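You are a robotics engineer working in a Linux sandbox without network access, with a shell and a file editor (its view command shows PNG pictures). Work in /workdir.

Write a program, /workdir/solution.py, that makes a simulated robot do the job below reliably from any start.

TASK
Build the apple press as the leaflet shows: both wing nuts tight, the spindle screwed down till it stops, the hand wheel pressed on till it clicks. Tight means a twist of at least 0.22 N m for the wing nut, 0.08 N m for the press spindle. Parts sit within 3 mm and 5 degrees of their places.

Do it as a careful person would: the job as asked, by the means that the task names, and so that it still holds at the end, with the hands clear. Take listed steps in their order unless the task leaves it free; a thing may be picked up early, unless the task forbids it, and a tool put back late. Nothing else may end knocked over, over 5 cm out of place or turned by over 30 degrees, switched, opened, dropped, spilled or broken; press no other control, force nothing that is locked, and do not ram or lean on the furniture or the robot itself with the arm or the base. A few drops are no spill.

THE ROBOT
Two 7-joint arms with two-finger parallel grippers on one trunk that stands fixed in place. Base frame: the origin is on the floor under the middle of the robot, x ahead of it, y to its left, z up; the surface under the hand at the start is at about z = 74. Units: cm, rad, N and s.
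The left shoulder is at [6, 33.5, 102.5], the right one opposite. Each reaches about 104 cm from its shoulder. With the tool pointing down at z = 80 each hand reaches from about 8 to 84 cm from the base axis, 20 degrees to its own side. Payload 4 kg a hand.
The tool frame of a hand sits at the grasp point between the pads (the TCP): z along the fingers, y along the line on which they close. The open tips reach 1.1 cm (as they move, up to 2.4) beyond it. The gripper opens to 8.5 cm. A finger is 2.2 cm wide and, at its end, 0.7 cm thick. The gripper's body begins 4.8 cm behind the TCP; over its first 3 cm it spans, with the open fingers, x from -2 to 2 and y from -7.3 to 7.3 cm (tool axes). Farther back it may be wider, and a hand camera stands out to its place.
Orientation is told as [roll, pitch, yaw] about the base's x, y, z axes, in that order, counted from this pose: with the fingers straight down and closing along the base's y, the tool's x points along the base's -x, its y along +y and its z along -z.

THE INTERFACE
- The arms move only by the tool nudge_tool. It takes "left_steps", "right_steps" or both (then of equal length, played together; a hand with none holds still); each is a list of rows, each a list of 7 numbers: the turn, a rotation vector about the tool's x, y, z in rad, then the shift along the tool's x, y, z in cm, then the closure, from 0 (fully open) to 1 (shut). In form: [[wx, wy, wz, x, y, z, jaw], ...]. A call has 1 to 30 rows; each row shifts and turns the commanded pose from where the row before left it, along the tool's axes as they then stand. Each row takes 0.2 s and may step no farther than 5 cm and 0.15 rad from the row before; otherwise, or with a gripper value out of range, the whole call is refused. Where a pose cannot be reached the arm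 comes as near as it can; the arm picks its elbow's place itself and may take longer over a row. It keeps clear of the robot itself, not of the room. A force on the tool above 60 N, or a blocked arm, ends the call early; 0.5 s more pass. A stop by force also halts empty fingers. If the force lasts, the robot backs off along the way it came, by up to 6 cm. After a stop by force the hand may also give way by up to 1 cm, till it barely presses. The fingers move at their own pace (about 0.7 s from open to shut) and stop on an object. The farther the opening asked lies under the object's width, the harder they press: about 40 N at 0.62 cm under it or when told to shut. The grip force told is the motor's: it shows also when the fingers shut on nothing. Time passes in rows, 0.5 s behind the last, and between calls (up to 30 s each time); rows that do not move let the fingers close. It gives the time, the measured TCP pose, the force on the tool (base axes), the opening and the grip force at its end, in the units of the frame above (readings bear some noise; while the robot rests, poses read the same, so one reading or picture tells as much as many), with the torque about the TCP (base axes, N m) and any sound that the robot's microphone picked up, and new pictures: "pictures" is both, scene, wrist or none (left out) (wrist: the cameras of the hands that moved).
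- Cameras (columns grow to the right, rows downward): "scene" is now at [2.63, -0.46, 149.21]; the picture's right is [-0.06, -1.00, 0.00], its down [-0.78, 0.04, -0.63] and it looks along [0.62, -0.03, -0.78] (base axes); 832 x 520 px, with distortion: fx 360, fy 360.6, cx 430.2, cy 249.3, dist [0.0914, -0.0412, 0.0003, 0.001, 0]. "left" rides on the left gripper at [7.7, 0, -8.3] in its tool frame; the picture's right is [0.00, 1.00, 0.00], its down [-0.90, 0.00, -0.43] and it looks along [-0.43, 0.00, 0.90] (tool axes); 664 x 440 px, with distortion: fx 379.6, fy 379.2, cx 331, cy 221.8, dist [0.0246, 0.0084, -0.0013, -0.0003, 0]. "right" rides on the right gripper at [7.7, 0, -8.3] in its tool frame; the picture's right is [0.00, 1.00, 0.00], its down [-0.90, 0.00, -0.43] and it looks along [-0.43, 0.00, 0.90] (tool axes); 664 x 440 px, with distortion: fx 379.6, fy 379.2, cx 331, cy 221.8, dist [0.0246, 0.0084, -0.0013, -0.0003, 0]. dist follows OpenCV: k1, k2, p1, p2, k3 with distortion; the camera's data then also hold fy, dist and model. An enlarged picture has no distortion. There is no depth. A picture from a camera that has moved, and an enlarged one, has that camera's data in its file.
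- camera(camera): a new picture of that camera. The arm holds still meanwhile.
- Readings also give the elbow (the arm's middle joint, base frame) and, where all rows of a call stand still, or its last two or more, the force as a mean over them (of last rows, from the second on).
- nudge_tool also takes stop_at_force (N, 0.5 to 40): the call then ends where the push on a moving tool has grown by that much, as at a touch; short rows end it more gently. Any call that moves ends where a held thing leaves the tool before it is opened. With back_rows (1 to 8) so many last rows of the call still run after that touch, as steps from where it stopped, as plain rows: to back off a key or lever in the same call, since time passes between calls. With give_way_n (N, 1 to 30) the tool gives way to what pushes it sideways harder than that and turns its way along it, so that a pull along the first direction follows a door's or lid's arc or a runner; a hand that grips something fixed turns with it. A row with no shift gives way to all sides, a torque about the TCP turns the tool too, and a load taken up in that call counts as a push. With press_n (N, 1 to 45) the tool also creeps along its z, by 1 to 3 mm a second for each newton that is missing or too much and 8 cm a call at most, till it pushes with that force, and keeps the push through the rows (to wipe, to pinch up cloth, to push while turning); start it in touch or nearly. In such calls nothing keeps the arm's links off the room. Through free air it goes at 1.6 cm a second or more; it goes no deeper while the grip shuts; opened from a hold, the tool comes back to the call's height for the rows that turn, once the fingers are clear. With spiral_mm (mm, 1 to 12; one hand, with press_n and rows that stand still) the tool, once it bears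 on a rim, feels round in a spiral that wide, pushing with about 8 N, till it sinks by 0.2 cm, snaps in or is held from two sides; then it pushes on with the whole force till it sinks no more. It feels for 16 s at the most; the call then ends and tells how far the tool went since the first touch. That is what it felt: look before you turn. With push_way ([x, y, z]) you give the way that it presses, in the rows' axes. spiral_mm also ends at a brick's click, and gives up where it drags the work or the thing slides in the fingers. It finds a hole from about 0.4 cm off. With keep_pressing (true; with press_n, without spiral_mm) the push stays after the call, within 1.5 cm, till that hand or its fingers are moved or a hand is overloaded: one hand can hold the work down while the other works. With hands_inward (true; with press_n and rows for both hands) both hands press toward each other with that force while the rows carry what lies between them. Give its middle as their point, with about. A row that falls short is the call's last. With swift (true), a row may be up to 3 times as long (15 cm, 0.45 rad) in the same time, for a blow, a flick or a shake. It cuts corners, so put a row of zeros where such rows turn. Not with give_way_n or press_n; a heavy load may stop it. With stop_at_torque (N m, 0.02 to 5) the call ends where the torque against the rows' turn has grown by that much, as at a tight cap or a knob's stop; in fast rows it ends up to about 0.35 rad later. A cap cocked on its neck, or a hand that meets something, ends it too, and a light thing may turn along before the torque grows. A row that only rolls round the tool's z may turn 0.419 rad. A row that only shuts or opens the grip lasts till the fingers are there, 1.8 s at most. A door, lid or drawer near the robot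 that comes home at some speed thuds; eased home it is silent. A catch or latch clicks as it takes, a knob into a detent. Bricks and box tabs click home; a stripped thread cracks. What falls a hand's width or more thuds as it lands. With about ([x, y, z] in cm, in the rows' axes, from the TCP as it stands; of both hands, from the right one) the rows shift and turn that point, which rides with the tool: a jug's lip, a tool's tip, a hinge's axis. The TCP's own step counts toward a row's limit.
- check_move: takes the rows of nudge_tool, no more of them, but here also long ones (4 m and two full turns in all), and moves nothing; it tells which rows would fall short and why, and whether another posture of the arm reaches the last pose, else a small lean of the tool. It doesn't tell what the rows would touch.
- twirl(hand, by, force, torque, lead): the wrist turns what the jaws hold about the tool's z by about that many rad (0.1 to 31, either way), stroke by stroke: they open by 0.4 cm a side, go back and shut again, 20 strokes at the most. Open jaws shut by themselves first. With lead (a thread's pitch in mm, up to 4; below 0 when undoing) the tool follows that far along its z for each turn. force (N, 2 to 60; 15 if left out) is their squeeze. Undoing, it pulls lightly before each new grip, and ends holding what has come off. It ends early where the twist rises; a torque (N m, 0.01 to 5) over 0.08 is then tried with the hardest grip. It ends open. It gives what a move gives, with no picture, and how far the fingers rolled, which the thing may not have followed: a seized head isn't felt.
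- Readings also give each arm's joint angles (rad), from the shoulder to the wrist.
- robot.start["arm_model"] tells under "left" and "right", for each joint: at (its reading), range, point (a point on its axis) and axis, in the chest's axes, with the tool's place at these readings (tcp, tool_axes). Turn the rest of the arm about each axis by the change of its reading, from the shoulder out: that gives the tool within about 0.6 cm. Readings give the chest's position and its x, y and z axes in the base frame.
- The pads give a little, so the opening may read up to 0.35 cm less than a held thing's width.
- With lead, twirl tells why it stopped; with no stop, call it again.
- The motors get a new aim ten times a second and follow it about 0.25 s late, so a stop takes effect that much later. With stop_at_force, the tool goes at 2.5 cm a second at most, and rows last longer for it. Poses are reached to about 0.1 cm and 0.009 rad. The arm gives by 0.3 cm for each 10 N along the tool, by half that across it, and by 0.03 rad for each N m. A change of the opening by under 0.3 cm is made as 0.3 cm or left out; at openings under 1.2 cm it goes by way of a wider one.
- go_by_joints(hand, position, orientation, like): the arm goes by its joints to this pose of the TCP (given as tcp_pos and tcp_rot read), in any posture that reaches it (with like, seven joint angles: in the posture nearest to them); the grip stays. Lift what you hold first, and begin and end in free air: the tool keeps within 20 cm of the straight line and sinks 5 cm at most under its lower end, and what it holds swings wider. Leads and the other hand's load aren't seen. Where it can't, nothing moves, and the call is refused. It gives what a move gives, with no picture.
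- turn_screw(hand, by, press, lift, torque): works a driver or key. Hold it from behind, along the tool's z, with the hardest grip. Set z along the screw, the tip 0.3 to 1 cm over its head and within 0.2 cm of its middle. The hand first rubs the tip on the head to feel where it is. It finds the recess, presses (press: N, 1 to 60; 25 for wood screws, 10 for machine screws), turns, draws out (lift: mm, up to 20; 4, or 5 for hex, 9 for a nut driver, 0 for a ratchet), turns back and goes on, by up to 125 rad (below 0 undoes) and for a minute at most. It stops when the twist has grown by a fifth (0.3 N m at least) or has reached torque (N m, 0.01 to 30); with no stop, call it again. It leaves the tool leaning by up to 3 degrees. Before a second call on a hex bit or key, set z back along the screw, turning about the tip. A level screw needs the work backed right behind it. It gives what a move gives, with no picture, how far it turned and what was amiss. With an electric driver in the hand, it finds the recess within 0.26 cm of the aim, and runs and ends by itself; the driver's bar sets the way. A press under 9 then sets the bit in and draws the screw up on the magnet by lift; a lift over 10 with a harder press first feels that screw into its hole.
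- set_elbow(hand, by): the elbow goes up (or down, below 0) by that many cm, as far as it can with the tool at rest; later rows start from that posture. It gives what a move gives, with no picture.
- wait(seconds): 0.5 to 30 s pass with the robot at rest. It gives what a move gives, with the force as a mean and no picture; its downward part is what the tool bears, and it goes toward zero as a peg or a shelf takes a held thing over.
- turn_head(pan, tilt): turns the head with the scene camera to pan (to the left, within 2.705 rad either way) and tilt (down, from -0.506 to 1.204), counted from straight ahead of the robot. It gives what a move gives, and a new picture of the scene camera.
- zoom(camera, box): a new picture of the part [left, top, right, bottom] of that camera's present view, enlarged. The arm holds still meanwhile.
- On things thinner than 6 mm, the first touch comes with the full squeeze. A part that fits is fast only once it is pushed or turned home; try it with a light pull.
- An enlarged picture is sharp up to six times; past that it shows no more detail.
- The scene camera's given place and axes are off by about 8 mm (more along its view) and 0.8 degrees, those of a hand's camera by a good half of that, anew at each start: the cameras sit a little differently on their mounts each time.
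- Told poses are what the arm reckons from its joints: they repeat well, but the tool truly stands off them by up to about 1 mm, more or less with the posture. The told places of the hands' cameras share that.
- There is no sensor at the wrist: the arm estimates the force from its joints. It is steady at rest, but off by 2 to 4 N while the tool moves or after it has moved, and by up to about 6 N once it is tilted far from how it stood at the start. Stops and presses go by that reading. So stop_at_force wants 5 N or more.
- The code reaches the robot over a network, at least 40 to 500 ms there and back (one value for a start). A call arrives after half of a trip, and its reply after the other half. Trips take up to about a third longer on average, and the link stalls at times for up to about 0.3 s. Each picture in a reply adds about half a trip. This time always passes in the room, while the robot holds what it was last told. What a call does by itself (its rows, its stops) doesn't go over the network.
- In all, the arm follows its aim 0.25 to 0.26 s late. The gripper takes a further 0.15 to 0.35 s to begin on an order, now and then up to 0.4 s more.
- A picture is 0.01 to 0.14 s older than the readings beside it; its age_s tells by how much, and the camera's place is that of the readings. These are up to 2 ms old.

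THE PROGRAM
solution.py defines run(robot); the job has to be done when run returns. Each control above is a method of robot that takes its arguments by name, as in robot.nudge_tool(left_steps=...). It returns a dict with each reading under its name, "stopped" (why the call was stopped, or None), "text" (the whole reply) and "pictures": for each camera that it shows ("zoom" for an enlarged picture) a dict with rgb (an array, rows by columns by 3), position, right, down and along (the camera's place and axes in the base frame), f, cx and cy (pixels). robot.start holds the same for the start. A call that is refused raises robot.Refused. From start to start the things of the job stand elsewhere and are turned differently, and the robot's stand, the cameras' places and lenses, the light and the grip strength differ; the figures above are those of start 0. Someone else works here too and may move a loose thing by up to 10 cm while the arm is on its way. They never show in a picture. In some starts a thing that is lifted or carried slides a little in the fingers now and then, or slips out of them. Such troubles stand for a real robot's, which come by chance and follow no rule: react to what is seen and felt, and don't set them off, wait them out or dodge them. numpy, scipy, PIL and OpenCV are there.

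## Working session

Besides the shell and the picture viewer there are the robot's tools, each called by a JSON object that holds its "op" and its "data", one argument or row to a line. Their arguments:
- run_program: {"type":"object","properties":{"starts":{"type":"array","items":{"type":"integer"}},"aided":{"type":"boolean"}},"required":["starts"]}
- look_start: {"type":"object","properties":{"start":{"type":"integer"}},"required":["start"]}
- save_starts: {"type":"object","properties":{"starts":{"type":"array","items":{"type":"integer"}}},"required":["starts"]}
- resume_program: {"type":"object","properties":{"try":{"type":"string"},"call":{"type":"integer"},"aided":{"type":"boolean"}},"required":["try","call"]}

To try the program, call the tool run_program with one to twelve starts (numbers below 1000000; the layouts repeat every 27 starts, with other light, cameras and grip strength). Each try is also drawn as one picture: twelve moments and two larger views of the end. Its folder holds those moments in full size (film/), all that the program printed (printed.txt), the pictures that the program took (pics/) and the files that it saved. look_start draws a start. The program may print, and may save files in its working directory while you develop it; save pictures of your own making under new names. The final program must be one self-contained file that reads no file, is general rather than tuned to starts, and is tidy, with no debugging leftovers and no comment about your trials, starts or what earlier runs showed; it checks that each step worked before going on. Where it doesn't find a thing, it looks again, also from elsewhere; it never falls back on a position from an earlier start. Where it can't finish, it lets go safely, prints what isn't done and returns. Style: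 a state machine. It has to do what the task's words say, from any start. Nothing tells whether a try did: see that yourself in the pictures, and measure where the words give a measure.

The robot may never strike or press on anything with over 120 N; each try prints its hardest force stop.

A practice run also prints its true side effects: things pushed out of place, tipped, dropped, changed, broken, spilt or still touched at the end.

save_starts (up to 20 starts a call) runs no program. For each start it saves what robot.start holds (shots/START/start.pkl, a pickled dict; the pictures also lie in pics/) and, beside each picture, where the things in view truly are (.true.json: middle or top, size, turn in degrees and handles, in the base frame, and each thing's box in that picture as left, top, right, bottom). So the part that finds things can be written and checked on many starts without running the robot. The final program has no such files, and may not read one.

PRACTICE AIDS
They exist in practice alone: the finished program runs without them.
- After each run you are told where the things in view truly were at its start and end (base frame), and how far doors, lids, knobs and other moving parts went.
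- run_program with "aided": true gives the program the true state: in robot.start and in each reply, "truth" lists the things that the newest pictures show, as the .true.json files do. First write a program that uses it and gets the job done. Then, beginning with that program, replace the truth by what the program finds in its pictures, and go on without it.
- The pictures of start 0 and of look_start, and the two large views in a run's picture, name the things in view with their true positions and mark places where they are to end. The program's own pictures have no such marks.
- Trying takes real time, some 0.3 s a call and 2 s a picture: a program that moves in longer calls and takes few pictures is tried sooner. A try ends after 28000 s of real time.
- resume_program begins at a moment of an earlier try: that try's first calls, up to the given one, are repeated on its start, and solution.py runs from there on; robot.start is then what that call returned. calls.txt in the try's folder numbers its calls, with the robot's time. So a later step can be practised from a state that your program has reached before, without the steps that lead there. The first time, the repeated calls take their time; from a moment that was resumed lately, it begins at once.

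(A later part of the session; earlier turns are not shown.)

```bash
cd /workdir && cat src/60_parts.py src/70_plans.py
```

```text
# ------------------------------------------------------------------------------- the parts

Grip = namedtuple('Grip', 'tool width spare cost rough drop')
Rest = namedtuple('Rest', 'pose yaws marks')
Kind = namedtuple('Kind', 'name count shape twins grips rests score support')
LEANS = (0, 8, 15, 22, 28, 34, 40, 46, 52)
LIFT = 2.5


def pinches(contact, closing, depth, width, spare, leans=LEANS, up=Z, cost=0.0, rough=False, drop=0.0):
    """Grips that close along an axis, leaning about it, with the pads' low corner depth under the contact.

    They open by spare more than the width. Rough grips serve only to move a part to a better place.
    Grips with a drop let go that far above the seat, where the fingers would not fit lower down.
    """
    grips, side = [], np.cross(closing, up)
    for lean in map(radians, leans):
        back, across = up * cos(lean) + side * sin(lean), side * cos(lean) - up * sin(lean)
        inset = min(PAD, depth / (abs(sin(lean)) + cos(lean)))
        overlap = (depth - inset * abs(sin(lean))) / cos(lean)
        origin = contact + back * (tip(width) - overlap) - np.sign(lean) * across * (PAD - inset)
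        for way in (np.array(closing, float), -np.array(closing, float)):
            tool = frame(np.c_[np.cross(back, way), way, -back], origin)
            grips.append(Grip(tool, width, spare, cost, rough, drop))
    return grips


def either_way(leans):
    return sorted({*leans, *(-lean for lean in leans)})


def spins(count):
    return np.array([turn(Z * 2 * pi * k / count) for k in range(count)])


def fan(count, period=2 * pi):
    return np.arange(count) * period / count


def resting(yaws=(0.0,), height=0.0, tilt=(0.0, 0.0, 0.0)):
    return Rest(shift(Z * (TABLE + height)) @ turn(tilt), yaws, None)


def fallen(shape, tint, yaws, tilt, levels=(0.0,)):
    """Rests of a tilted shape on several levels, with spots on it and beside it as seen from above."""
    pose = turn(tilt)
    solids, skin = shape.placed(pose), apply(pose, shape.skin)
    top = skin[~hidden(solids, skin, SKY)]
    beside = grown(top, 0.7)
    beside = beside[~hidden(solids, grown(beside, 0.3) - 20 * Z, SKY).reshape(4, -1).any(0)]
    inner = top[hidden(solids, grown(top, 0.2) - 20 * Z, SKY).reshape(4, -1).all(0)]
    marks = [(tint, weight, apply(inverse(pose), spots[::ceil(len(spots) / 30)]))
             for weight, spots in ((1.0, inner if len(inner) > 5 else top), (-1.0, beside))]
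    return [Rest(shift(Z * (TABLE + level - skin[:, 2].min())) @ pose, yaws, marks) for level in levels]


def pan_grips():
    return [grip for way in map(heading, np.radians(range(30, 331, 15)))
            for grip in pinches(7.79 * way + 2.1 * Z, way, 0.68, 0.43, 0.8, either_way(LEANS))]


def stave_grips():
    leans = (0, 4, 8, 12, 15, 18, 22, 28, 34, 40, 46, 52, 58)
    lying = [-lean for lean in range(22, 71, 6)]
    return (pinches((0, 0, 8.0), X, 1.1, 0.9, 1.0, leans)
            + pinches((0, 0.35, 8.35), X, 0.65, 0.9, 0.7, leans, cost=0.4)
            + pinches((0, 0, 8.0), Y, 1.0, 2.6, 1.0, cost=0.4)
            + pinches((0, 0, 8.55), Y, 0.45, 2.6, 0.8, cost=1.5, drop=0.8)
            + pinches((0, 0, 8.1), Y, 0.3, 2.6, 1.0, lying, X, cost=1.0)
            + pinches((0, 0, 8.6), Y, 0.3, 2.6, 0.8, lying, X, cost=3.0, drop=0.8)
            + pinches((0, -0.5, 8.0), X, 0.8, 0.9, 1.0, lying, -Y, cost=1.0)
            + [grip for z in (2.0, 4.5, 7.0) for closing, up, depth, width in ((Y, X, 0.3, 2.6), (X, -Y, 0.3, 0.9))
               for grip in pinches((0, 0, z), closing, depth, width, 1.0, either_way(LEANS), up, 1.0, True)])


def nut_grips():
    leans = range(-72, 73, 4)
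    slants = [unit((side * 0.77, 0, -0.63)) for side in (-1, 1)]
    aslant = [pinches((-0.68 * way[0], 0, 1.05), way, 0.58, 3.3, 0.9, leans, Y, 1, True) for way in slants]
    lengthwise = [pinches((x, 0, 1.11), Z, 0.58, 2.22, 0.9, leans, Y, 2, True) for x in (-0.9, 0.9)]
    return sum(aslant + lengthwise, pinches((0, 0, 1.65), X, 0.58, 4.0, 1.0, leans, Y))


KNURL_MIDDLE, KNURL_WIDTH, DROOP = Z * (NECK + COLLAR) / 2, 2 * KNURL, 0.13


def spindle_grips():
    """The knurl is round, so the fingers may also come at it from the side."""
    leans, up = either_way(LEANS + (58, 64)), apply(turn(X * DROOP), Y)
    grips = pinches((0, 0, 4.2), X, 0.85, 1.18, 1.0, leans, up, 1, True)
    for cant, depth in ((0, 1.05), (0.21, 0.68), (-0.21, 0.68), (0.42, 0.35), (-0.42, 0.35)):
        closing, canted = apply(turn(Z * cant), (X, up))
        grips += pinches(KNURL_MIDDLE, closing, depth, KNURL_WIDTH, 1.0, leans, canted, 4 * abs(cant), abs(cant) > 0.3)
    return grips


def cup_grips():
    return pinches((0, 0, 2.9), X, 1.2, 4.8, 1.4) + pinches((0, 0, 1.2), X, 1.0, 4.6, 1.4, up=-Z, rough=True)


LEVELS = (0.0, 2.2, DECK, DECK + GRATE)
UPRIGHT, ROUND = [resting()], fan(32)
END_FOR_END = turn(X * pi, (0, 0, STAVE_LENGTH / 2))
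STAVE_RESTS = [*fallen(STAVE, 'wood', fan(32, pi), -Y * pi / 2, LEVELS), *fallen(STAVE, 'wood', fan(32, pi), -X * pi / 2, LEVELS),
               *[rest for tilt in (1.25, 0.9, 0.5) for rest in fallen(STAVE, 'wood', fan(48), -Y * tilt, (0.0, DECK + 1.5))]]

# A part begins in the first of its rests; the others are those in which it may land.
KINDS = {kind.name: kind for kind in (
    Kind('base', 1, BASE, spins(1), [], [resting(np.arange(-0.32, 0.33, 0.04))], 1.3, 0.3),
    Kind('leaflet', 1, LEAFLET, spins(1), [], [resting(np.arange(-0.51, 0.52, 0.03))], 1.1, 0.3),
    Kind('rack', 1, RACK, spins(2), [], [resting(fan(52, pi))], 0.6, 0.3),
    Kind('pan', 1, PAN, spins(1), pan_grips(), [resting(fan(60))], 1.5, 0.35),
    Kind('hoop', 1, HOOP, spins(24), pinches((5.385, 0, 1.3), X, 1.05, 1.73, 1.4, either_way(LEANS)), UPRIGHT, 1.0, 0.35),
    Kind('plate', 1, PLATE, spins(24), pinches((0, 0, 7.5), X, 1.1, 2.78, 1.4, LEANS + (58, 64)),
         UPRIGHT + fallen(PLATE, 'wood', fan(48), X * 1.96), 0.9, 0.35),
    Kind('stand', 1, STAND, spins(1), [], UPRIGHT, 1.0, 0.3),
    Kind('beam', 1, BEAM, spins(2), pinches((0, 0, 1.1), X, 0.85, 3.4, 1.4), [resting(fan(62, pi))], 0.7, 0.35),
    Kind('wheel', 1, WHEEL, spins(24), pinches((0, 0, 0.8), X, 0.62, 5.7, 1.2), UPRIGHT, 0.85, 0.35),
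    Kind('spindle', 1, SPINDLE, spins(24), spindle_grips(), [resting(fan(62), 0.56, X * (pi / 2 - DROOP))], 1.0, 0.3),
    Kind('cup', 1, CUP, spins(24), cup_grips(),
         UPRIGHT + fallen(CUP, 'pale', ROUND, X * 1.5) + fallen(CUP, 'pale', (0.0,), X * pi), 0.5, 0.35),
    Kind('nut', 2, NUT, spins(2), nut_grips(),
         [resting(ROUND, BOSS, X * pi / 2), *fallen(NUT, 'brass', fan(16, pi), 0 * X)], 0.5, 0.3),
    Kind('stave', 10, STAVE, np.r_[spins(2), END_FOR_END @ spins(2)], stave_grips(), STAVE_RESTS, 0.6, 0.3))}


def twins_at(kind, pose):
    """The turns that leave a part as it looks, with the same side up."""
    return kind.twins[np.linalg.norm((pose @ kind.twins - pose)[:, 2, :3], axis=1) < 0.2]


class Thing:
    """A thing on the table: where it is, what it stands in, and whether it is built in."""

    def __init__(self, kind, pose, carrier=None):
        self.kind, self.shape, self.name = kind, kind.shape, kind.name
        self.pose, self.carrier, self.rise = pose, carrier, LIFT
        self.built = self.seen = self.lost = self.reachable = False
        self.shunned = []

    def solids(self):
        return self.shape.placed(self.pose)

    def skin(self):
        return apply(self.pose, self.shape.skin)


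# ------------------------------------------------------------------------------- planning

Goal = namedtuple('Goal', 'anchor offsets rise entry mate final', defaults=[None, False])
Plan = namedtuple('Plan', 'cost thing hand grip goal offset option')
LEAST_ROOM, GOOD_ROOM = 0.08, 0.5
STAND_OFF, BACK_OFF = 9.0, 3.0
DETOUR, SHUN = 3.0, 1.5
STROKE = 1.6


def backed(tools, length):
    return tools @ shift(-Z * length)


def lifted(poses, height):
    return shift(Z * height) @ poses


class Holds:
    """What it costs to hold a part: a row for each hand and grip, a column for each pose.

    The way gives the poses that a hand passes, from those in which it holds the part.
    The costs begin as those of the arm's posture. Tight places are added where a plan needs to know.
    """

    def __init__(self, rows, poses, obstacles, way):
        self.rows, self.obstacles = rows, obstacles
        self.ways = np.stack(way(poses @ np.array([grip.tool for _, grip in rows])[:, None]), 2)
        lean, slant = (np.arccos(np.clip(-(self.ways[:, :, 0] @ eye)[..., 2, 2], -1, 1)) for eye in (np.eye(4), CAMERA))
        self.costs = np.where(lean < 1.25, 0.4 * lean ** 2 + 1.5 * np.maximum(slant - 0.5, 0) ** 2, np.inf)
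        for (hand, grip), costs, ways in zip(rows, self.costs, self.ways):
            upright = costs < np.inf
            if upright.any():
                costs[upright] += hand.strain(ways[upright]).reshape(upright.sum(), -1).max(1) + grip.cost / 2
        self.checked = np.zeros(self.costs.shape, bool)

    def holds(self, row, column):
        """Tells whether a cost is final. If it was not, it is so afterwards."""
        if self.checked[row, column]:
            return True
        (hand, grip), room = self.rows[row], GOOD_ROOM
        for tool, gap in itertools.product(self.ways[row, column], (grip.width + grip.spare, grip.width)):
            room = hand.room(tool, gap, self.obstacles, room) if room >= LEAST_ROOM else room
        self.costs[row, column] += 2 * (1 - room / GOOD_ROOM) ** 2 if room >= LEAST_ROOM else np.inf
        self.checked[row, column] = True
        return False

    def best(self, row):
        """The least final cost of a row, and its column."""
        while self.costs[row].min() < np.inf and not self.holds(row, self.costs[row].argmin()):
            pass
        return self.costs[row].min(), self.costs[row].argmin()

    def cheapest(self):
        """The least final cost of all, with its row and column."""
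        while True:
            row, column = np.unravel_index(self.costs.argmin(), self.costs.shape)
            if self.costs[row, column] == np.inf or self.holds(row, column):
                return self.costs[row, column], row, column

    def usable(self):
        return [row for row in range(len(self.rows)) if self.best(row)[0] < np.inf]


def options(hands, kind, rough):
    return [(hand, grip) for hand in hands for grip in kind.grips if rough or not grip.rough]


def fetches(rows, poses, obstacles):
    return Holds(rows, poses, obstacles, lambda held: [held, backed(held, 1.2), backed(held, BACK_OFF), lifted(held, LIFT)])


def takes(rows, thing, obstacles):
    """The costs of taking a part where it is; grips that have failed on it cost more."""
    take = fetches(rows, thing.pose @ twins_at(thing.kind, thing.pose), obstacles)
    for costs, (hand, grip) in zip(take.costs, rows):
        costs += SHUN * sum(hand is other and angle(grip.tool, tool) < 0.15 for other, tool in thing.shunned)
    return take


def puts(rows, goal, obstacles):
    rows = [(hand, grip._replace(tool=lifted(grip.tool, grip.drop))) for hand, grip in rows]
    return Holds(rows, goal.anchor.pose @ goal.offsets, obstacles,
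                 lambda held: [held, lifted(held, goal.rise), lifted(held, goal.rise / 2), backed(held, BACK_OFF)])


def make_plan(cost, thing, take, row, goal, column):
    (hand, grip), twin = take.rows[row], twins_at(thing.kind, thing.pose)[take.best(row)[1]]
    return Plan(cost, thing, hand, grip._replace(tool=twin @ grip.tool), goal,
                goal.offsets[column] @ inverse(twin), (hand, grip.tool))


def plan_direct(hands, thing, goal, obstacles, limit=np.inf):
    """The best way to take a part straight to its goal, if there is one that costs less than limit."""
    rows = options(hands, thing.kind, rough=not goal.final)
    take, put = takes(rows, thing, obstacles), puts(rows, goal, obstacles)
    while True:
        totals = take.costs.min(1) + put.costs.min(1)
        row = totals.argmin()
        if totals[row] >= limit:
            return None
        if take.holds(row, take.costs[row].argmin()) and put.holds(row, put.costs[row].argmin()):
            return make_plan(totals[row], thing, take, row, goal, put.costs[row].argmin())


def plan_detour(hands, thing, stage, goal, now, later, limit=np.inf):
    """The best way to put a part down at one of the stage's places, from where it can later go to its goal."""
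    rough, fine = (options(hands, thing.kind, rough) for rough in (True, False))
    take, put = takes(rough, thing, now), puts(fine, goal, later)
    firsts, seconds = take.usable(), put.usable()
    if not firsts or not seconds or not len(stage.offsets):
        return None
    places = stage.anchor.pose @ stage.offsets
    twins = twins_at(thing.kind, places[0])
    leave = puts([rough[row] for row in firsts], stage, now)
    fetch = fetches([fine[row] for row in seconds], (places[:, None] @ twins).reshape(-1, 4, 4), later)
    while True:
        there = leave.costs + take.costs.min(1)[firsts, None]
        onward = (fetch.costs + put.costs.min(1)[seconds, None]).reshape(len(seconds), len(places), len(twins))
        totals = DETOUR + there.min(0) + onward.min((0, 2))
        place = totals.argmin()
        if totals[place] >= limit:
            return None
        first, (second, twin) = there[:, place].argmin(), divmod(onward[:, place].argmin(), len(twins))
        if leave.holds(first, place) and fetch.holds(second, place * len(twins) + twin):
            return make_plan(totals[place], thing, take, firsts[first], stage, place)


def plan_pointing(hands, point, gap, hover):
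    """The hand that leans least with its finger tips at a point, and its pose hovering above that."""
    for lean, hand in itertools.product(np.radians(range(35)), hands):
        out = unit((point - hand.shoulder) * (1, 1, 0))
        pose = shift(point + Z * hover) @ turn(np.cross(out, Z) * lean) @ turn(Z * (atan2(out[1], out[0]) + pi)) @ DOWN
        pose = backed(pose, tip(gap))
        if np.linalg.norm(hand.wrist(pose) - hand.shoulder) < hand.LONGEST - 0.8:
            return hand, pose
    raise Trouble('the press is out of reach')


def plan_strokes(hands, spindle, obstacles):
    """The hand that best turns the spindle by its knurl, and the tool's pose at the middle of a stroke."""
    def way(held):
        return [turn(Z * STROKE * share, spindle.pose[:3, 3]) @ held for share in (0, -0.5, 0.5, -0.25, 0.25)]

    rows = [(hand, grip) for hand in hands for grip in pinches(KNURL_MIDDLE, X, 0.9, KNURL_WIDTH, 1.0)]
    holds = Holds(rows, spindle.pose @ spins(24), obstacles, lambda held: [*way(held), backed(held, BACK_OFF)])
    cost, row, column = holds.cheapest()
    if cost == np.inf:
        raise Trouble('the spindle is out of reach')
    return rows[row][0], holds.ways[row, column, 0]
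```

```bash
cd /workdir && cat src/75_bench.py
```

```text
# ------------------------------------------------------------------------------ the bench

CRUISE = TABLE + 11.0
SURVEY_HEIGHT = TABLE + 42.0
SURVEY_SPOTS = ((52, 48), (78, 48), (78, 13), (52, 13))


def spreads(shifts, turns, axes=np.eye(4)):
    """Freedoms along and about the given axes; those with no spread are left out."""
    directions = axes[:3, :3].T
    freedoms = np.r_[np.c_[directions, 0 * directions], np.c_[0 * directions, directions]] * np.c_[[*shifts, *turns]]
    return freedoms[np.r_[shifts, turns] > 0]


def pivoted(freedoms, pose, point):
    """The freedoms of a pose, with the turns made about a point in place of its origin."""
    return np.c_[freedoms[:, :3] + np.cross(freedoms[:, 3:], pose[:3, 3] - point), freedoms[:, 3:]]


class Bench:
    """What stands on the table, and the ways of the hands among it."""

    def __init__(self, robot):
        self.hands = [Hand(robot, side) for side in ('left', 'right')]
        self.things, self.decoys, self.hull, self.pose = [], [], None, np.eye(4)

    def named(self, name):
        return [thing for thing in self.things if thing.name == name]

    def solids(self, but=None):
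        return [solid for thing in self.things if not but or but not in (thing, thing.carrier)
                for solid in thing.solids()]

    def obstacles(self, but=None):
        return Obstacles(self.solids(but))

    # moving

    def clearance(self, hand, poses, ends, obstacles):
        """The least share that the poses have of the room they should have, which shrinks near the ends."""
        least, gap = 1.0, max(hand.gap, hand.opening)
        if hand.strain(poses).max() == np.inf:
            return -1.0
        for pose in poses:
            wanted = min(1.5, 0.1 + 0.2 * min(distance(pose, end) for end in ends))
            room = hand.room(pose, gap, obstacles, wanted)
            if hand.load:
                room = obstacles.room(apply(pose @ hand.in_hand, hand.load.shape.skin), 0.0, room)
            least = min(least, room / wanted)
            if least < 0:
                break
        return least

    def exits(self, hand, pose, sidesteps, ends, obstacles):
        """Ways from a pose up to where the hand can travel: their clearances, lengths and corners."""
        found = []
        for first, extra in itertools.product([pose, backed(pose, 7), *[shift(step) @ pose for step in sidesteps]], (0, 5, 10, 16)):
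            low = first[2, 3] - 3.0
            if hand.load:
                low = min(low, apply(first @ hand.in_hand, hand.load.shape.skin)[:, 2].min())
            rise = max(0.0, CRUISE - low) + extra
            corners = [pose] + [first] * (first is not pose) + [hand.raised(first, rise)] * bool(rise)
            poses = [step for a, b in zip(corners, corners[1:]) for step in line(a, b, 1.0)]
            clear = self.clearance(hand, poses, ends, obstacles) if poses else 1.0
            if clear > 0:
                found.append((clear, len(poses), corners))
        return found

    def route(self, hand, target):
        """Stretches of poses that lead clear of everything to the target, or None."""
        obstacles, ends = self.obstacles(hand.load), (hand.aim, target)
        if distance(*ends) < 12 and self.clearance(hand, line(*ends, 1.0), ends, obstacles) >= 0.7:
            return [line(*ends, 2.0)]
        best, stretches = 0.0, None
        for sidesteps in ([], [length * heading(angle) + 0.3 * Z for length in (2, 5) for angle in fan(8)]):
            pairs = itertools.product(*[self.exits(hand, end, sidesteps, ends, obstacles) for end in ends])
            for (clear_up, _, up), (clear_down, _, down) in sorted(pairs, key=lambda pair: pair[0][1] + pair[1][1]):
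                if min(clear_up, clear_down) <= best + 0.1 * bool(stretches):
                    continue
                across = hand.arc(up[-1], down[-1])
                halves = [blend(a, b, 0.5) for a, b in zip([up[-1], *across], across)]
                clear = min(clear_up, clear_down, self.clearance(hand, across + halves, ends, obstacles))
                if clear > best:
                    best, stretches = clear, [*[line(a, b, 2.0) for a, b in zip(up, up[1:])], across,
                                              *[line(a, b, 2.0) for a, b in zip(down[::-1], down[-2::-1])]]
            if best > 0.5:
                break
        return stretches

    def vantage(self, hand, tool):
        """A pose with room round it, from which the hand's camera sees what lies in the grasp at tool."""
        obstacles = self.obstacles()
        poses = [lifted(backed(tool, back), up) for back, up in ((STAND_OFF, 0), (6, 3), (3, 5), (14, 0), (6, 0), (3, 2), (3, 0))]
        poses = [pose for pose in poses if hand.strain(pose)[0] < np.inf]
        return max(poses, key=lambda pose: hand.room(pose, hand.opening, obstacles, 0.8), default=backed(tool, BACK_OFF))

    def go(self, hand, target):
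        stretches = self.route(hand, target)
        if stretches is None:
            raise Trouble(f'the {hand.side} hand has no free way')
        for poses in stretches:
            if not hand.follow(poses):
                raise Trouble(f'the {hand.side} hand was stopped on its way')

    def park(self, hand):
        if distance(hand.aim, hand.parking()) > 3:
            self.go(hand, hand.parking())

    def send(self, hand, target):
        """Moves one hand, once the other is out of its way."""
        self.park(self.hands[hand is self.hands[0]])
        self.go(hand, target)

    # looking

    def overlook(self, hand, spots, height=SURVEY_HEIGHT):
        """Pictures from above the spots, or from as near to that as the hand can get."""
        views = []
        hand.opening = FULL_GAP
        for x, y in spots:
            for back, up in itertools.product((0, 8, 16, 24), (0, 6)):
                eye = np.array([x, y, height + up]) - back * unit((x - hand.shoulder[0], y - hand.shoulder[1], 0))
                pose = hand.looking(eye, (x, y, TABLE))
                if hand.strain(pose)[0] < np.inf and hand.room(pose, FULL_GAP, self.obstacles()) >= 2 and self.route(hand, pose):
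                    self.send(hand, pose)
                    views.append(hand.view())
                    break
        return views

    def survey(self, stray):
        """Pictures of the whole table, from places that stray this far from the usual ones."""
        views = []
        for hand in self.hands:
            own = self.overlook(hand, [(x - stray, hand.sign * (y + stray)) for x, y in SURVEY_SPOTS])
            if own and hand.ground is None:
                hand.ground = np.median([view.ground for view in own], 0)
            views += own
        return views

    def find(self, chart, kind, but=None):
        """The pose at which the chart best shows a thing of a kind, away from the things that are known.

        A thing that was known before may have fallen, and lie on others or lean on them.
        """
        rests, sightings = kind.rests if but else kind.rests[:1], [(view, kind.shape) for view in chart.views]
        if but and len(rests) < 4:
            rests = [rest._replace(pose=lifted(rest.pose, level)) for rest in rests for level in LEVELS]
        freedoms = spreads((0.3, 0.3, 0.3), (0.08, 0.08, 0.1)) if but else spreads((0.3, 0.3, 0), (0, 0, 0.1))
        obstacles = Obstacles(self.solids(but), TABLE - 0.2)
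        taken = self.decoys + [other.pose for other in self.named(kind.name) if other is not but]

        def possible(pose, slack):
            return (-slack < obstacles.room(apply(pose, kind.shape.skin), 0.0) < slack + 0.3
                    and all(distance(pose, other) > 1.2 for other in taken))

        found = [entry for rest in rests for entry in chart.search(kind.shape, rest, 5)]
        found = [(score, pose) for score, pose in found if score > kind.score * (0.5 if but else 1) and possible(pose, 0.8)]
        best, least = None, 1.0
        for score, pose in sorted(found, key=lambda entry: -entry[0])[:12 if but else 4]:
            match = fit(sightings, pose, freedoms, (0.4, 0.25, 0.15, 0.1), self.near(pose, but))
            merit = match.support + 0.7 * score / kind.score
            if merit > least and possible(match.pose, 0.25):
                best, least = match.pose, merit
        return best

    def refind(self, chart, thing):
        """Brings a lost thing up to date, if the chart shows it where it was or somewhere else."""
        turns = fan(4, pi) if thing.built and thing.name == 'nut' else (0.0,)
        matches = [self.match(chart.views, thing, spreads((0.3, 0.3, 0.05), (0, 0, 0.08)), thing.pose @ turn(Z * by)) for by in turns]
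        match = max(matches, key=lambda match: match.support)
        stayed = match.support > 0.55 and match.count > 40 and all(distance(match.pose, decoy) > 1.2 for decoy in self.decoys)
        pose = match.pose if stayed else self.find(chart, thing.kind, thing)
        if pose is not None:
            self.relocate(thing, pose @ inverse(thing.pose))
            thing.lost = False
            if not stayed:
                thing.carrier, thing.rise = None, LIFT
                thing.built = thing.seen = thing.reachable = False

    def near(self, pose, but):
        return [solid for other in self.things if other is not but and distance(other.pose, pose) < 30
                for solid in other.solids()]

    def match(self, views, thing, freedoms, pose=None):
        """How well, and where, the views show a thing near the pose that it is thought to have."""
        pose = thing.pose if pose is None else pose
        return locate([(view, thing.shape) for view in views], pose, freedoms, self.near(pose, thing))

    def confirm(self, views, thing, freedoms, turns=(0.0,)):
        """The pose of a thing that the views have to show, turned by one of the turns."""
        matches = [self.match(views, thing, freedoms, thing.pose @ turn(Z * by)) for by in turns]
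        best = max(matches, key=lambda match: match.support)
        if best.support < thing.kind.support:
            raise Trouble(f'the {thing.name} is not seen where it should be', thing)
        thing.seen = True
        return best.pose

    def relocate(self, carrier, change):
        """Notes that a thing has moved, with all that stands in it."""
        for thing in self.things:
            if carrier in (thing, thing.carrier):
                thing.pose = change @ thing.pose

    def free_places(self, thing, rest):
        """Poses within the known part of the table where a part would lie well clear of the others."""
        obstacles, places = Obstacles(self.solids(thing), floor=0.0), []
        spots = [(x, y) for x in np.arange(44.0, 93, 4) for y in np.arange(-52.0, 53, 4)
                 if cv2.pointPolygonTest(self.hull, (x, y), True) > 3]
        for spot in sorted(spots, key=lambda spot: hypot(spot[0] - 52, (abs(spot[1]) - 15) / 2)):
            poses = [flat(*spot, 0, yaw) @ rest.pose for yaw in fan(12)]
            places += [pose for pose in poses if obstacles.room(apply(pose, thing.shape.skin), 0.0) >= 1.8]
            if len(places) > 240:
                break
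        return np.reshape(places, (-1, 4, 4))
```

```bash
cd /workdir && cat src/85_job.py
```

```text
# -------------------------------------------------------------------------------- the job

Step = namedtuple('Step', 'part mate offset spins rise entry fasten', defaults=[None])
IN_PAN = flat(0, 0, DECK, pi)
BEAM_TOP = SHOULDER + BEAM_THICKNESS


def first(results):
    return next(filter(None, results), None)


def slot(number):
    return IN_PAN @ turn(Z * number * pi / 5) @ shift((SLOT_RADIUS, 0, SLOT_FLOOR))


# Each part starts rise above its place on the base, and is in once it is less than entry above it.
STEPS = (Step('cup', 'base', shift(SEAT), 24, 1.4, 0.3),
         Step('pan', 'base', IN_PAN, 1, 2.4, 0.7),
         *[Step('stave', 'pan', slot(number), 2, 2.6, 1.15) for number in (5, 3, 7, 4, 6, 2, 8, 1, 9, 0)],
         Step('hoop', 'pan', lifted(IN_PAN, 8.0), 24, 2.3, 0.9),
         Step('plate', 'hoop', lifted(IN_PAN, GRATE), 24, 8.7, 0.9),
         Step('beam', 'base', shift(Z * SHOULDER), 2, 4.3, 0.9),
         *[Step('nut', 'beam', shift((*at, LEAD_IN)), 24, 1.4, 0.35, 'reach_nut') for at in POSTS],
         Step('spindle', 'beam', shift(Z * ENTERED), 24, 3.6, 0.9, 'reach_spindle'),
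         Step('wheel', 'spindle', shift(Z * (SCREWED + COLLAR + WHEEL_TRAVEL)), 24, 1.7, 0.5, 'press_wheel'))
HOPS = [radius * heading(bearing) for radius, count in ((0, 1), (0.13, 5), (0.27, 9)) for bearing in fan(count)]
TOUCH = 8.0
FORK_GAP, FORK_HEIGHT, FORK_PLAY, HOVER = 1.95, 0.9, 0.5, 2.0
NUT_TWIST, SPINDLE_TWIST = 0.55, 0.35
PATIENCE = 7


class Job:
    """The state machine: each state is a method that returns the next state."""

    def __init__(self, robot):
        self.robot, self.bench = robot, Bench(robot)
        self.number, self.setbacks, self.surveys, self.strokes = 0, 0, 0, 0
        self.hand = self.thing = self.seated = self.plan = self.way_back = self.trouble = self.stroke = None
        self.clicked, self.state = False, self.prepare

    def run(self):
        while self.state:
            try:
                self.state = self.state()
            except (Trouble, self.robot.Refused) as trouble:
                self.trouble, self.state = trouble, self.recover

    # getting to know the table

    def prepare(self):
        """Parks the hands, and finds how their cameras sit."""
        for hand in self.bench.hands:
            if hand.pose[2, 3] < TABLE + 36:
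                hand.slide(lifted(hand.aim, TABLE + 36 - hand.pose[2, 3]), 3.0)
        for hand in self.bench.hands:
            if not hand.swing(hand.parking()):
                self.bench.park(hand)
            for _ in range(3):
                if hand.calibrate():
                    break
                hand.slide(shift((4, -hand.sign * 6, 0)) @ hand.aim)
        return self.survey

    def survey(self):
        """Looks over the whole table for the things that are not known or lost."""
        bench = self.bench
        chart = Chart(bench.survey(3.0 * (self.surveys % 3)), (36, -72), (104, 72), 0.25)
        self.surveys += 1
        for thing in bench.things:
            if thing.lost:
                bench.refind(chart, thing)
        for kind in KINDS.values():
            while len(bench.named(kind.name)) < kind.count and kind.name != 'stave':
                pose = bench.find(chart, kind)
                if pose is None:
                    break
                bench.things.append(Thing(kind, pose))
                if kind.name == 'rack':
                    rack = bench.things[-1]
                    bench.things += [Thing(KINDS['stave'], pose @ pocket, rack) for pocket in POCKETS]
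        if self.surveys < 3 and any(len(bench.named(kind.name)) < kind.count for kind in KINDS.values()):
            return self.survey
        if bench.hull is None and bench.things:
            bench.hull = cv2.convexHull(np.vstack([thing.skin()[:, :2] for thing in bench.things]).astype(np.float32))
        return self.choose

    def search(self):
        """Looks round the place of the thing in doubt, and over the whole table if it is not there."""
        bench, thing = self.bench, self.thing
        x, y = thing.skin().mean(0)[:2]
        views = bench.overlook(bench.hands[int(y < 0)], [(x - 9, y - 9), (x - 9, y + 9), (x + 7, y + 7), (x + 7, y - 7)])
        chart = Chart(views, (x - 20, y - 20), (x + 20, y + 20), 0.2)
        for suspect in filter(None, (thing.carrier, thing)):
            suspect.lost = True
            if views:
                bench.refind(chart, suspect)
        return self.survey if thing.lost else self.choose

    # choosing what to do

    def choose(self):
        self.plan = self.hand = None
        if self.number == len(STEPS):
            return self.finish
        step = STEPS[self.number]
        if self.seated and self.seated.built and not self.seated.lost:
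            self.thing, self.strokes = self.seated, 0
            return getattr(self, step.fasten)
        if not self.bench.named('base') or not self.loose(step.part):
            raise Trouble(f'the base or the {step.part} was not found')
        self.plan = self.plan_errand() or self.plan_step()
        if not self.plan:
            raise Trouble(f'the {step.part} cannot be brought to its place')
        self.hand, self.thing = self.plan.hand, self.plan.thing
        return self.approach

    def loose(self, name):
        return [thing for thing in self.bench.named(name) if not thing.built and not thing.lost]

    def goal(self, step):
        base, mates = self.bench.named('base')[0], self.bench.named(step.mate)
        return Goal(base, step.offset @ spins(step.spins), step.rise, step.entry, mates[0] if mates else None, True)

    def stages(self, thing):
        """Yields places where a part can be put down, to be taken again in another way."""
        bench = self.bench
        if thing.name == 'stave':
            rack, later = bench.named('rack')[0], [step.offset for step in STEPS[self.number + 1:] if step.part == 'stave']
            for anchor, offsets, mate in ((bench.named('base')[0], later, bench.named('pan')[0]), (rack, POCKETS, rack)):
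                free = [offset @ spins(2) for offset in offsets
                        if all(distance(other.pose, anchor.pose @ offset @ twin) > 1
                               for other in bench.named('stave') for twin in (np.eye(4), END_FOR_END))]
                yield Goal(anchor, np.reshape(free, (-1, 4, 4)), 2.6, 1.15, mate)
        for rest in thing.kind.rests[:2 if thing.name == 'cup' else 1]:
            yield Goal(bench, bench.free_places(thing, rest), 1.5, 0.8)

    def plan_step(self):
        """The cheapest plan for the present step. A part that is already at the press goes first."""
        bench, step, plan = self.bench, STEPS[self.number], None
        goal, loose = self.goal(step), self.loose(step.part)
        loose = ([thing for thing in loose if thing.carrier is goal.anchor]
                 or [thing for thing in loose if not thing.carrier] or loose)
        for thing in loose:
            plan = plan_direct(bench.hands, thing, goal, bench.obstacles(thing), plan.cost if plan else np.inf) or plan
        if plan and plan.cost < DETOUR + 2:
            return plan
        loose.sort(key=lambda thing: self.ease(thing, bench.obstacles(thing)))
        for thing in loose[:3]:
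            obstacles, limit = bench.obstacles(thing), plan.cost if plan else np.inf
            plan = first(plan_detour(bench.hands, thing, stage, goal, obstacles, obstacles, limit)
                         for stage in self.stages(thing)) or plan
        return plan or first(plan_direct(bench.hands, loose[0], stage, bench.obstacles(loose[0]))
                             for stage in self.stages(loose[0]) if len(stage.offsets))

    def ease(self, thing, obstacles):
        return takes(options(self.bench.hands, thing.kind, True), thing, obstacles).cheapest()[0]

    def plan_errand(self):
        """A plan to fetch a part early, where the growing press would be in the way of it later."""
        bench = self.bench
        base, ghosts = bench.named('base')[0], []
        for step in STEPS[self.number:]:
            for thing in self.loose(step.part) if step.fasten and step is not STEPS[self.number] else ():
                if not thing.reachable:
                    later = Obstacles(bench.solids(thing) + ghosts)
                    thing.reachable = self.ease(thing, later) < DETOUR
                    plan = None if thing.reachable else plan_detour(
                        bench.hands, thing, next(self.stages(thing)), self.goal(step), bench.obstacles(thing), later)
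                    if plan:
                        return plan
            ghosts += KINDS[step.part].shape.placed(base.pose @ step.offset)
        return None

    # moving a part

    def approach(self):
        """Looks at the part from near by."""
        bench, hand, thing, grip = self.bench, self.hand, self.thing, self.plan.grip
        hand.opening = grip.width + grip.spare
        bench.send(hand, bench.vantage(hand, thing.pose @ grip.tool))
        if thing.carrier:
            freedoms = spreads((0.15, 0.15, 0.03), (0.008, 0.008, 0.02))
        else:
            freedoms = spreads((0.3, 0.3, 0.03), (0, 0, 0.06 * (len(twins_at(thing.kind, thing.pose)) < 3)))
        planned, thing.pose = thing.pose, bench.confirm([hand.view(grown(thing.skin(), 1.0))], thing, freedoms)
        cramped = hand.room(thing.pose @ grip.tool, hand.opening, bench.obstacles(thing)) < 0
        return self.choose if cramped and distance(planned, thing.pose) > 0.2 else self.grasp

    def grasp(self):
        bench, hand, thing, grip = self.bench, self.hand, self.thing, self.plan.grip
        tool = thing.pose @ grip.tool
        bench.go(hand, backed(tool, BACK_OFF))
        if not hand.follow(line(hand.aim, tool, 0.3), stop_at_force=TOUCH):
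            raise Trouble(f'the hand met something on its way to the {thing.name}', thing)
        last_look = bench.match([hand.view(grown(thing.skin(), 1.0))], thing, spreads((0.07, 0.07, 0.05), (0, 0, 0.01)))
        if last_look.count > 30 and last_look.support < 0.2:
            raise Trouble(f'the {thing.name} is not between the fingers', thing)
        hand.open_to(grip.width - 1.0)
        if abs(hand.gap - grip.width + 0.05) > 0.3:
            raise Trouble(f'the fingers missed the {thing.name}', thing)
        anchor = thing.carrier or bench
        self.way_back = Goal(anchor, [inverse(anchor.pose) @ thing.pose], thing.rise, 1.0)
        hand.load, hand.in_hand, hand.held_gap, thing.carrier = thing, inverse(grip.tool), hand.gap, None
        if not hand.slide(lifted(hand.aim, thing.rise), 0.4):
            raise Trouble(f'the {thing.name} did not come up')
        return self.carry

    def seat(self):
        """Where the hand has to be for its load to be at the goal."""
        return self.plan.goal.anchor.pose @ self.plan.offset @ inverse(self.hand.in_hand)

    def carry(self):
        self.bench.go(self.hand, lifted(self.seat(), self.plan.goal.rise))
        if not self.hand.holds():
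            raise Trouble(f'the {self.thing.name} has left the fingers')
        return self.align

    def align(self):
        """Sees how the part sits in the fingers and where its mate is, and lines the two up."""
        bench, hand, thing, goal = self.bench, self.hand, self.thing, self.plan.goal
        views = [hand.view(grown(thing.skin(), 1.5))]
        closing = hand.pose[:3, 1]
        axes = frame(np.c_[unit(np.cross(closing, Z)), closing, Z])
        sway = (0.025, 0.025, 0.06) if hypot(*self.plan.grip.tool[:2, 3]) > 4 else (0.008, 0.025, 0.008)
        match = bench.match(views, thing, pivoted(spreads((0.1, 0.06, 0.2), sway, axes), thing.pose, apply(hand.pose, Z * 1.8)))
        if match.support > 0.45 and thing.name != 'stave':
            hand.in_hand, thing.pose = inverse(hand.pose) @ match.pose, match.pose
        if goal.mate:
            match = bench.match(views, goal.mate, spreads((0.1, 0.1, 0), (0, 0, 0)))
            if match.support > 0.55 and match.count > 20:
                bench.relocate(goal.anchor, match.pose @ inverse(goal.mate.pose))
        hand.slide(lifted(self.seat(), goal.rise), 0.3)
        return self.insert

    def insert(self):
        """Lowers the part till it touches. If that is too early, tries again a little to the side."""
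        hand, seat, drop = self.hand, self.seat(), self.plan.grip.drop
        for hop in HOPS:
            if hop.any():
                hand.follow([lifted(hand.aim, 0.3), shift(hop) @ lifted(seat, hand.pose[2, 3] - seat[2, 3] + 0.3)])
            hand.follow(line(hand.aim, shift(hop) @ lifted(seat, drop or -1.1), 0.15), stop_at_force=TOUCH)
            height = hand.pose[2, 3] - seat[2, 3]
            if not hand.holds():
                raise Trouble(f'the {self.thing.name} has left the fingers')
            if height < -0.8:
                raise Trouble(f'the {self.thing.name} did not touch down')
            if height < self.plan.goal.entry:
                return self.release
        raise Trouble(f'the {self.thing.name} does not go in')

    def release(self):
        hand, thing, (_, _, _, grip, goal, offset, _) = self.hand, self.thing, self.plan
        hand.open_to(grip.width + grip.spare)
        hand.load, thing.pose = None, goal.anchor.pose @ offset
        thing.carrier, thing.rise = None if goal.anchor is self.bench else goal.anchor, max(goal.rise, LIFT)
        hand.slide(backed(hand.aim, BACK_OFF), 0.6)
        return self.inspect

    def inspect(self):
        """Looks whether the part is where it should be. If it is not, it will be taken again."""
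        bench, hand, thing, goal = self.bench, self.hand, self.thing, self.plan.goal
        views = [hand.view(grown(thing.skin(), 1.5))]
        bench.go(hand, bench.vantage(hand, backed(hand.aim, -BACK_OFF)))
        views.append(hand.view(grown(thing.skin(), 1.5)))
        if not thing.carrier:
            thing.pose = bench.confirm(views, thing, spreads((0.3, 0.3, 0.03), (0, 0, 0.1)))
            return self.choose
        seen = bench.confirm(views, thing, spreads((0.12, 0.12, 0.2), (0.025, 0.025, 0.02)))
        if not goal.final or not self.fits(thing, seen):
            thing.pose = seen
            if goal.final:
                raise Trouble(f'the {thing.name} does not sit right')
            return self.choose
        thing.built = True
        if not STEPS[self.number].fasten:
            return self.advance
        thing.pose, self.seated = shift(seen[:3, 3] - thing.pose[:3, 3]) @ thing.pose, thing
        return self.choose

    def fits(self, thing, seen):
        """Tells whether a part is near enough to the pose that it should have."""
        middle = thing.shape.skin.mean(0)
        off, tilt = apply(seen, middle) - apply(thing.pose, middle), np.linalg.norm(seen[:3, 2] - thing.pose[:3, 2])
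        if STEPS[self.number].fasten:
            return hypot(*off[:2]) < 0.4 and tilt < 0.2
        return hypot(*off[:2]) < 0.3 and abs(off[2]) < 0.3 and tilt < 0.07

    def advance(self):
        self.number, self.setbacks, self.seated = self.number + 1, 0, None
        return self.choose

    # fastening

    def height(self):
        """How far the part in work is above the foot of the base."""
        return self.thing.pose[2, 3] - self.bench.named('base')[0].pose[2, 3]

    def count_stroke(self, most):
        self.strokes += 1
        if self.strokes > most:
            raise Trouble(f'the {self.thing.name} does not come to a stop')

    def comes_tight(self, step, idle, twist):
        """Turns on in small steps, and tells whether the twist at rest grows by as much as asked."""
        for _ in range(10):
            tight = self.hand.twist() - idle > twist
            self.hand.follow([step @ self.hand.aim])
            if tight:
                return True
        return False

    def reach_nut(self):
        self.hand, pose = plan_pointing(self.bench.hands, apply(self.thing.pose, Z * FORK_HEIGHT), FORK_GAP, HOVER)
        self.hand.opening = FORK_GAP
        self.bench.send(self.hand, pose)
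        return self.turn_nut

    def turn_nut(self):
        """One stroke, with the fingers as a fork to either side of the wings."""
        bench, hand, nut = self.bench, self.hand, self.thing
        self.count_stroke(22)
        views = []
        for turns in (fan(4, pi), (0.0,)):
            views.append(hand.view(grown(nut.skin(), 1.0)))
            spread = 0.06 if self.strokes > 1 else 0.15
            nut.pose = bench.confirm(views, nut, spreads((spread, spread, 0.06), (0, 0, 0.15)), turns)
            start = wrap(hand.wound() + yaw_of(hand.aim) - yaw_of(nut.pose) + 0.9, pi) - 0.9
            hand.roll(start - hand.wound(), 0.35)
        fork = shift(apply(nut.pose, Z * FORK_HEIGHT) - apply(hand.aim, Z * tip(FORK_GAP))) @ hand.aim
        if not hand.follow([lifted(fork, HOVER), *line(lifted(fork, HOVER), fork, 0.4)], stop_at_force=TOUCH):
            raise Trouble('the fingers did not get round the nut')
        idle, tight = hand.twist(), False
        if not hand.roll(1.85 - start, 0.15 if self.height() > BEAM_TOP + 0.2 else 0.08, stop_at_torque=0.45):
            tight = self.comes_tight(turn(hand.aim[:3, 2] * 0.05, hand.aim[:3, 3]), idle, NUT_TWIST)
        turned = max(hand.wound() - start - FORK_PLAY, 0.0)
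        nut.pose = lifted(nut.pose, -NUT_PITCH * turned / (2 * pi)) @ turn(-Z * turned)
        hand.roll(-0.2, 0.1)
        hand.slide(lifted(hand.aim, HOVER), 0.7)
        if tight and self.height() > BEAM_TOP + 0.3:
            raise Trouble('the nut has jammed above the beam')
        return self.advance if tight else self.turn_nut

    def reach_spindle(self):
        bench, spindle = self.bench, self.thing
        self.hand, tool = plan_strokes(bench.hands, spindle, bench.obstacles(spindle))
        self.hand.opening, self.stroke = KNURL_WIDTH + 1.0, inverse(spindle.pose) @ tool
        bench.send(self.hand, backed(tool, BACK_OFF))
        spindle.pose = bench.confirm([self.hand.view(grown(spindle.skin(), 1.0))], spindle, spreads((0.1, 0.1, 0.15), (0, 0, 0)))
        if not self.hand.follow(line(self.hand.aim, spindle.pose @ self.stroke, 0.3), stop_at_force=TOUCH):
            raise Trouble('the fingers did not get round the spindle')
        return self.turn_spindle

    def turn_spindle(self):
        """One stroke, with the knurl between the fingers."""
        bench, hand, spindle = self.bench, self.hand, self.thing
        self.count_stroke(42)

        def tool(turned, sunk=0.0):
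            return lifted(spindle.pose, -sunk) @ turn(Z * (STROKE / 2 - turned)) @ self.stroke

        views = [hand.view(grown(spindle.skin(), 1.0))]
        hand.follow([tool(turned) for turned in np.linspace(angle(hand.aim, tool(0)), 0, 14)])
        views.append(hand.view(grown(spindle.skin(), 1.0)))
        spindle.pose = bench.confirm(views, spindle, spreads((0.04, 0.04, 0.06), (0, 0, 0)))
        hand.follow([tool(0)])
        hand.open_to(KNURL_WIDTH - 1.0)
        idle, begin = hand.torque[2], hand.pose
        way = [tool(turned, (SPINDLE_PITCH + 0.2) * turned / (2 * pi)) for turned in np.linspace(0, STROKE, 17)[1:]]
        tight = (not hand.follow(way, stop_at_torque=SPINDLE_TWIST)
                 and self.comes_tight(turn(-Z * 0.03, spindle.pose[:3, 3]), idle, SPINDLE_TWIST))
        spindle.pose = lifted(spindle.pose, -SPINDLE_PITCH * angle(begin, hand.pose) / (2 * pi))
        hand.open_to(KNURL_WIDTH + 1.0)
        if not tight:
            return self.turn_spindle
        hand.slide(backed(hand.aim, BACK_OFF), 0.6)
        if self.height() > SCREWED + 0.35:
            raise Trouble('the spindle has jammed above the plate')
        return self.advance

    def press_wheel(self):
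        """Pushes on the hub with the closed finger tips, harder and harder, till it clicks."""
        bench, wheel = self.bench, self.thing
        hand, pose = plan_pointing(bench.hands, apply(wheel.pose, Z * HUB), 0.0, HOVER)
        self.hand, hand.opening = hand, 0.0
        out = pose[:3, 2] * (1, 1, 0)
        pose = shift(unit(out) * min(0.7, 10 * hypot(*out[:2]))) @ pose @ turn(Z * pi / 2)
        bench.send(hand, pose)
        if hand.follow(line(pose, lifted(pose, -HOVER - 0.5), 0.15), stop_at_force=TOUCH):
            raise Trouble('the fingers did not meet the wheel', wheel)
        loose = hand.pose[2, 3]
        for force in (15, 25, 35, 45, 45):
            hand.follow([hand.aim] * 8, press_n=force, push_way=(-hand.aim[2, :3]).tolist())
            self.clicked = self.clicked or any(sound in hand.text for sound in ('snap', 'click'))
            if self.clicked:
                break
        note('   pressed', hand.pose[2, 3] - loose)
        hand.slide(pose, 0.5)
        hand.open_to(FULL_GAP / 2)
        wheel.pose = bench.confirm([hand.view(grown(wheel.skin(), 1.0))], wheel, spreads((0.05, 0.05, 0.2), (0, 0, 0)))
        if not self.clicked or self.height() > SCREWED + COLLAR + WHEEL_TRAVEL:
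            raise Trouble('the wheel has not gone home')
        return self.advance

    # when something goes wrong, and at the end

    def recover(self):
        """Puts back what is held, gets the hand clear, and looks for what is in doubt."""
        hand, doubt = self.hand, getattr(self.trouble, 'doubt', None)
        self.setbacks += 1
        if self.plan:
            self.thing.shunned.append(self.plan.option)
        if hand and hand.holds() and self.plan.goal is not self.way_back:
            hand.slide(lifted(hand.aim, max(lifted(self.seat(), self.plan.goal.rise)[2, 3] - hand.aim[2, 3], 0)), 0.5)
            self.plan = self.plan._replace(goal=self.way_back, offset=self.way_back.offsets[0])
            return self.carry
        if hand and hand.load:
            if hand.holds():
                hand.follow(line(hand.aim, lifted(hand.aim, TABLE - hand.load.skin()[:, 2].min() - 0.5), 0.3), stop_at_force=TOUCH)
            doubt, hand.load = hand.load, None
            doubt.pose = lifted(doubt.pose, TABLE - doubt.skin()[:, 2].min())
        if hand and self.setbacks <= PATIENCE + 1:
            self.withdraw(hand)
        if self.setbacks > PATIENCE:
            return self.finish
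        if doubt and not doubt.seen:
            self.bench.decoys.append(doubt.pose)
        self.plan, self.thing = None, doubt
        return self.search if doubt else self.choose if hand else self.survey

    def withdraw(self, hand):
        if self.plan:
            hand.open_to(self.plan.grip.width + self.plan.grip.spare)
        if hand.room(hand.aim, hand.opening, self.bench.obstacles()) < 1.0:
            hand.slide(backed(hand.aim, BACK_OFF), 0.6)

    def finish(self):
        for hand in self.bench.hands:
            with contextlib.suppress(Trouble, self.robot.Refused):
                self.bench.park(hand)
        if self.number < len(STEPS):
            undone = ', '.join(dict.fromkeys(step.part for step in STEPS[self.number:]))
            print(f'Not done: {undone}. Last trouble: {self.trouble}.')
        else:
            print('The apple press is built.')
        return None


def run(robot):
    Job(robot).run()
```

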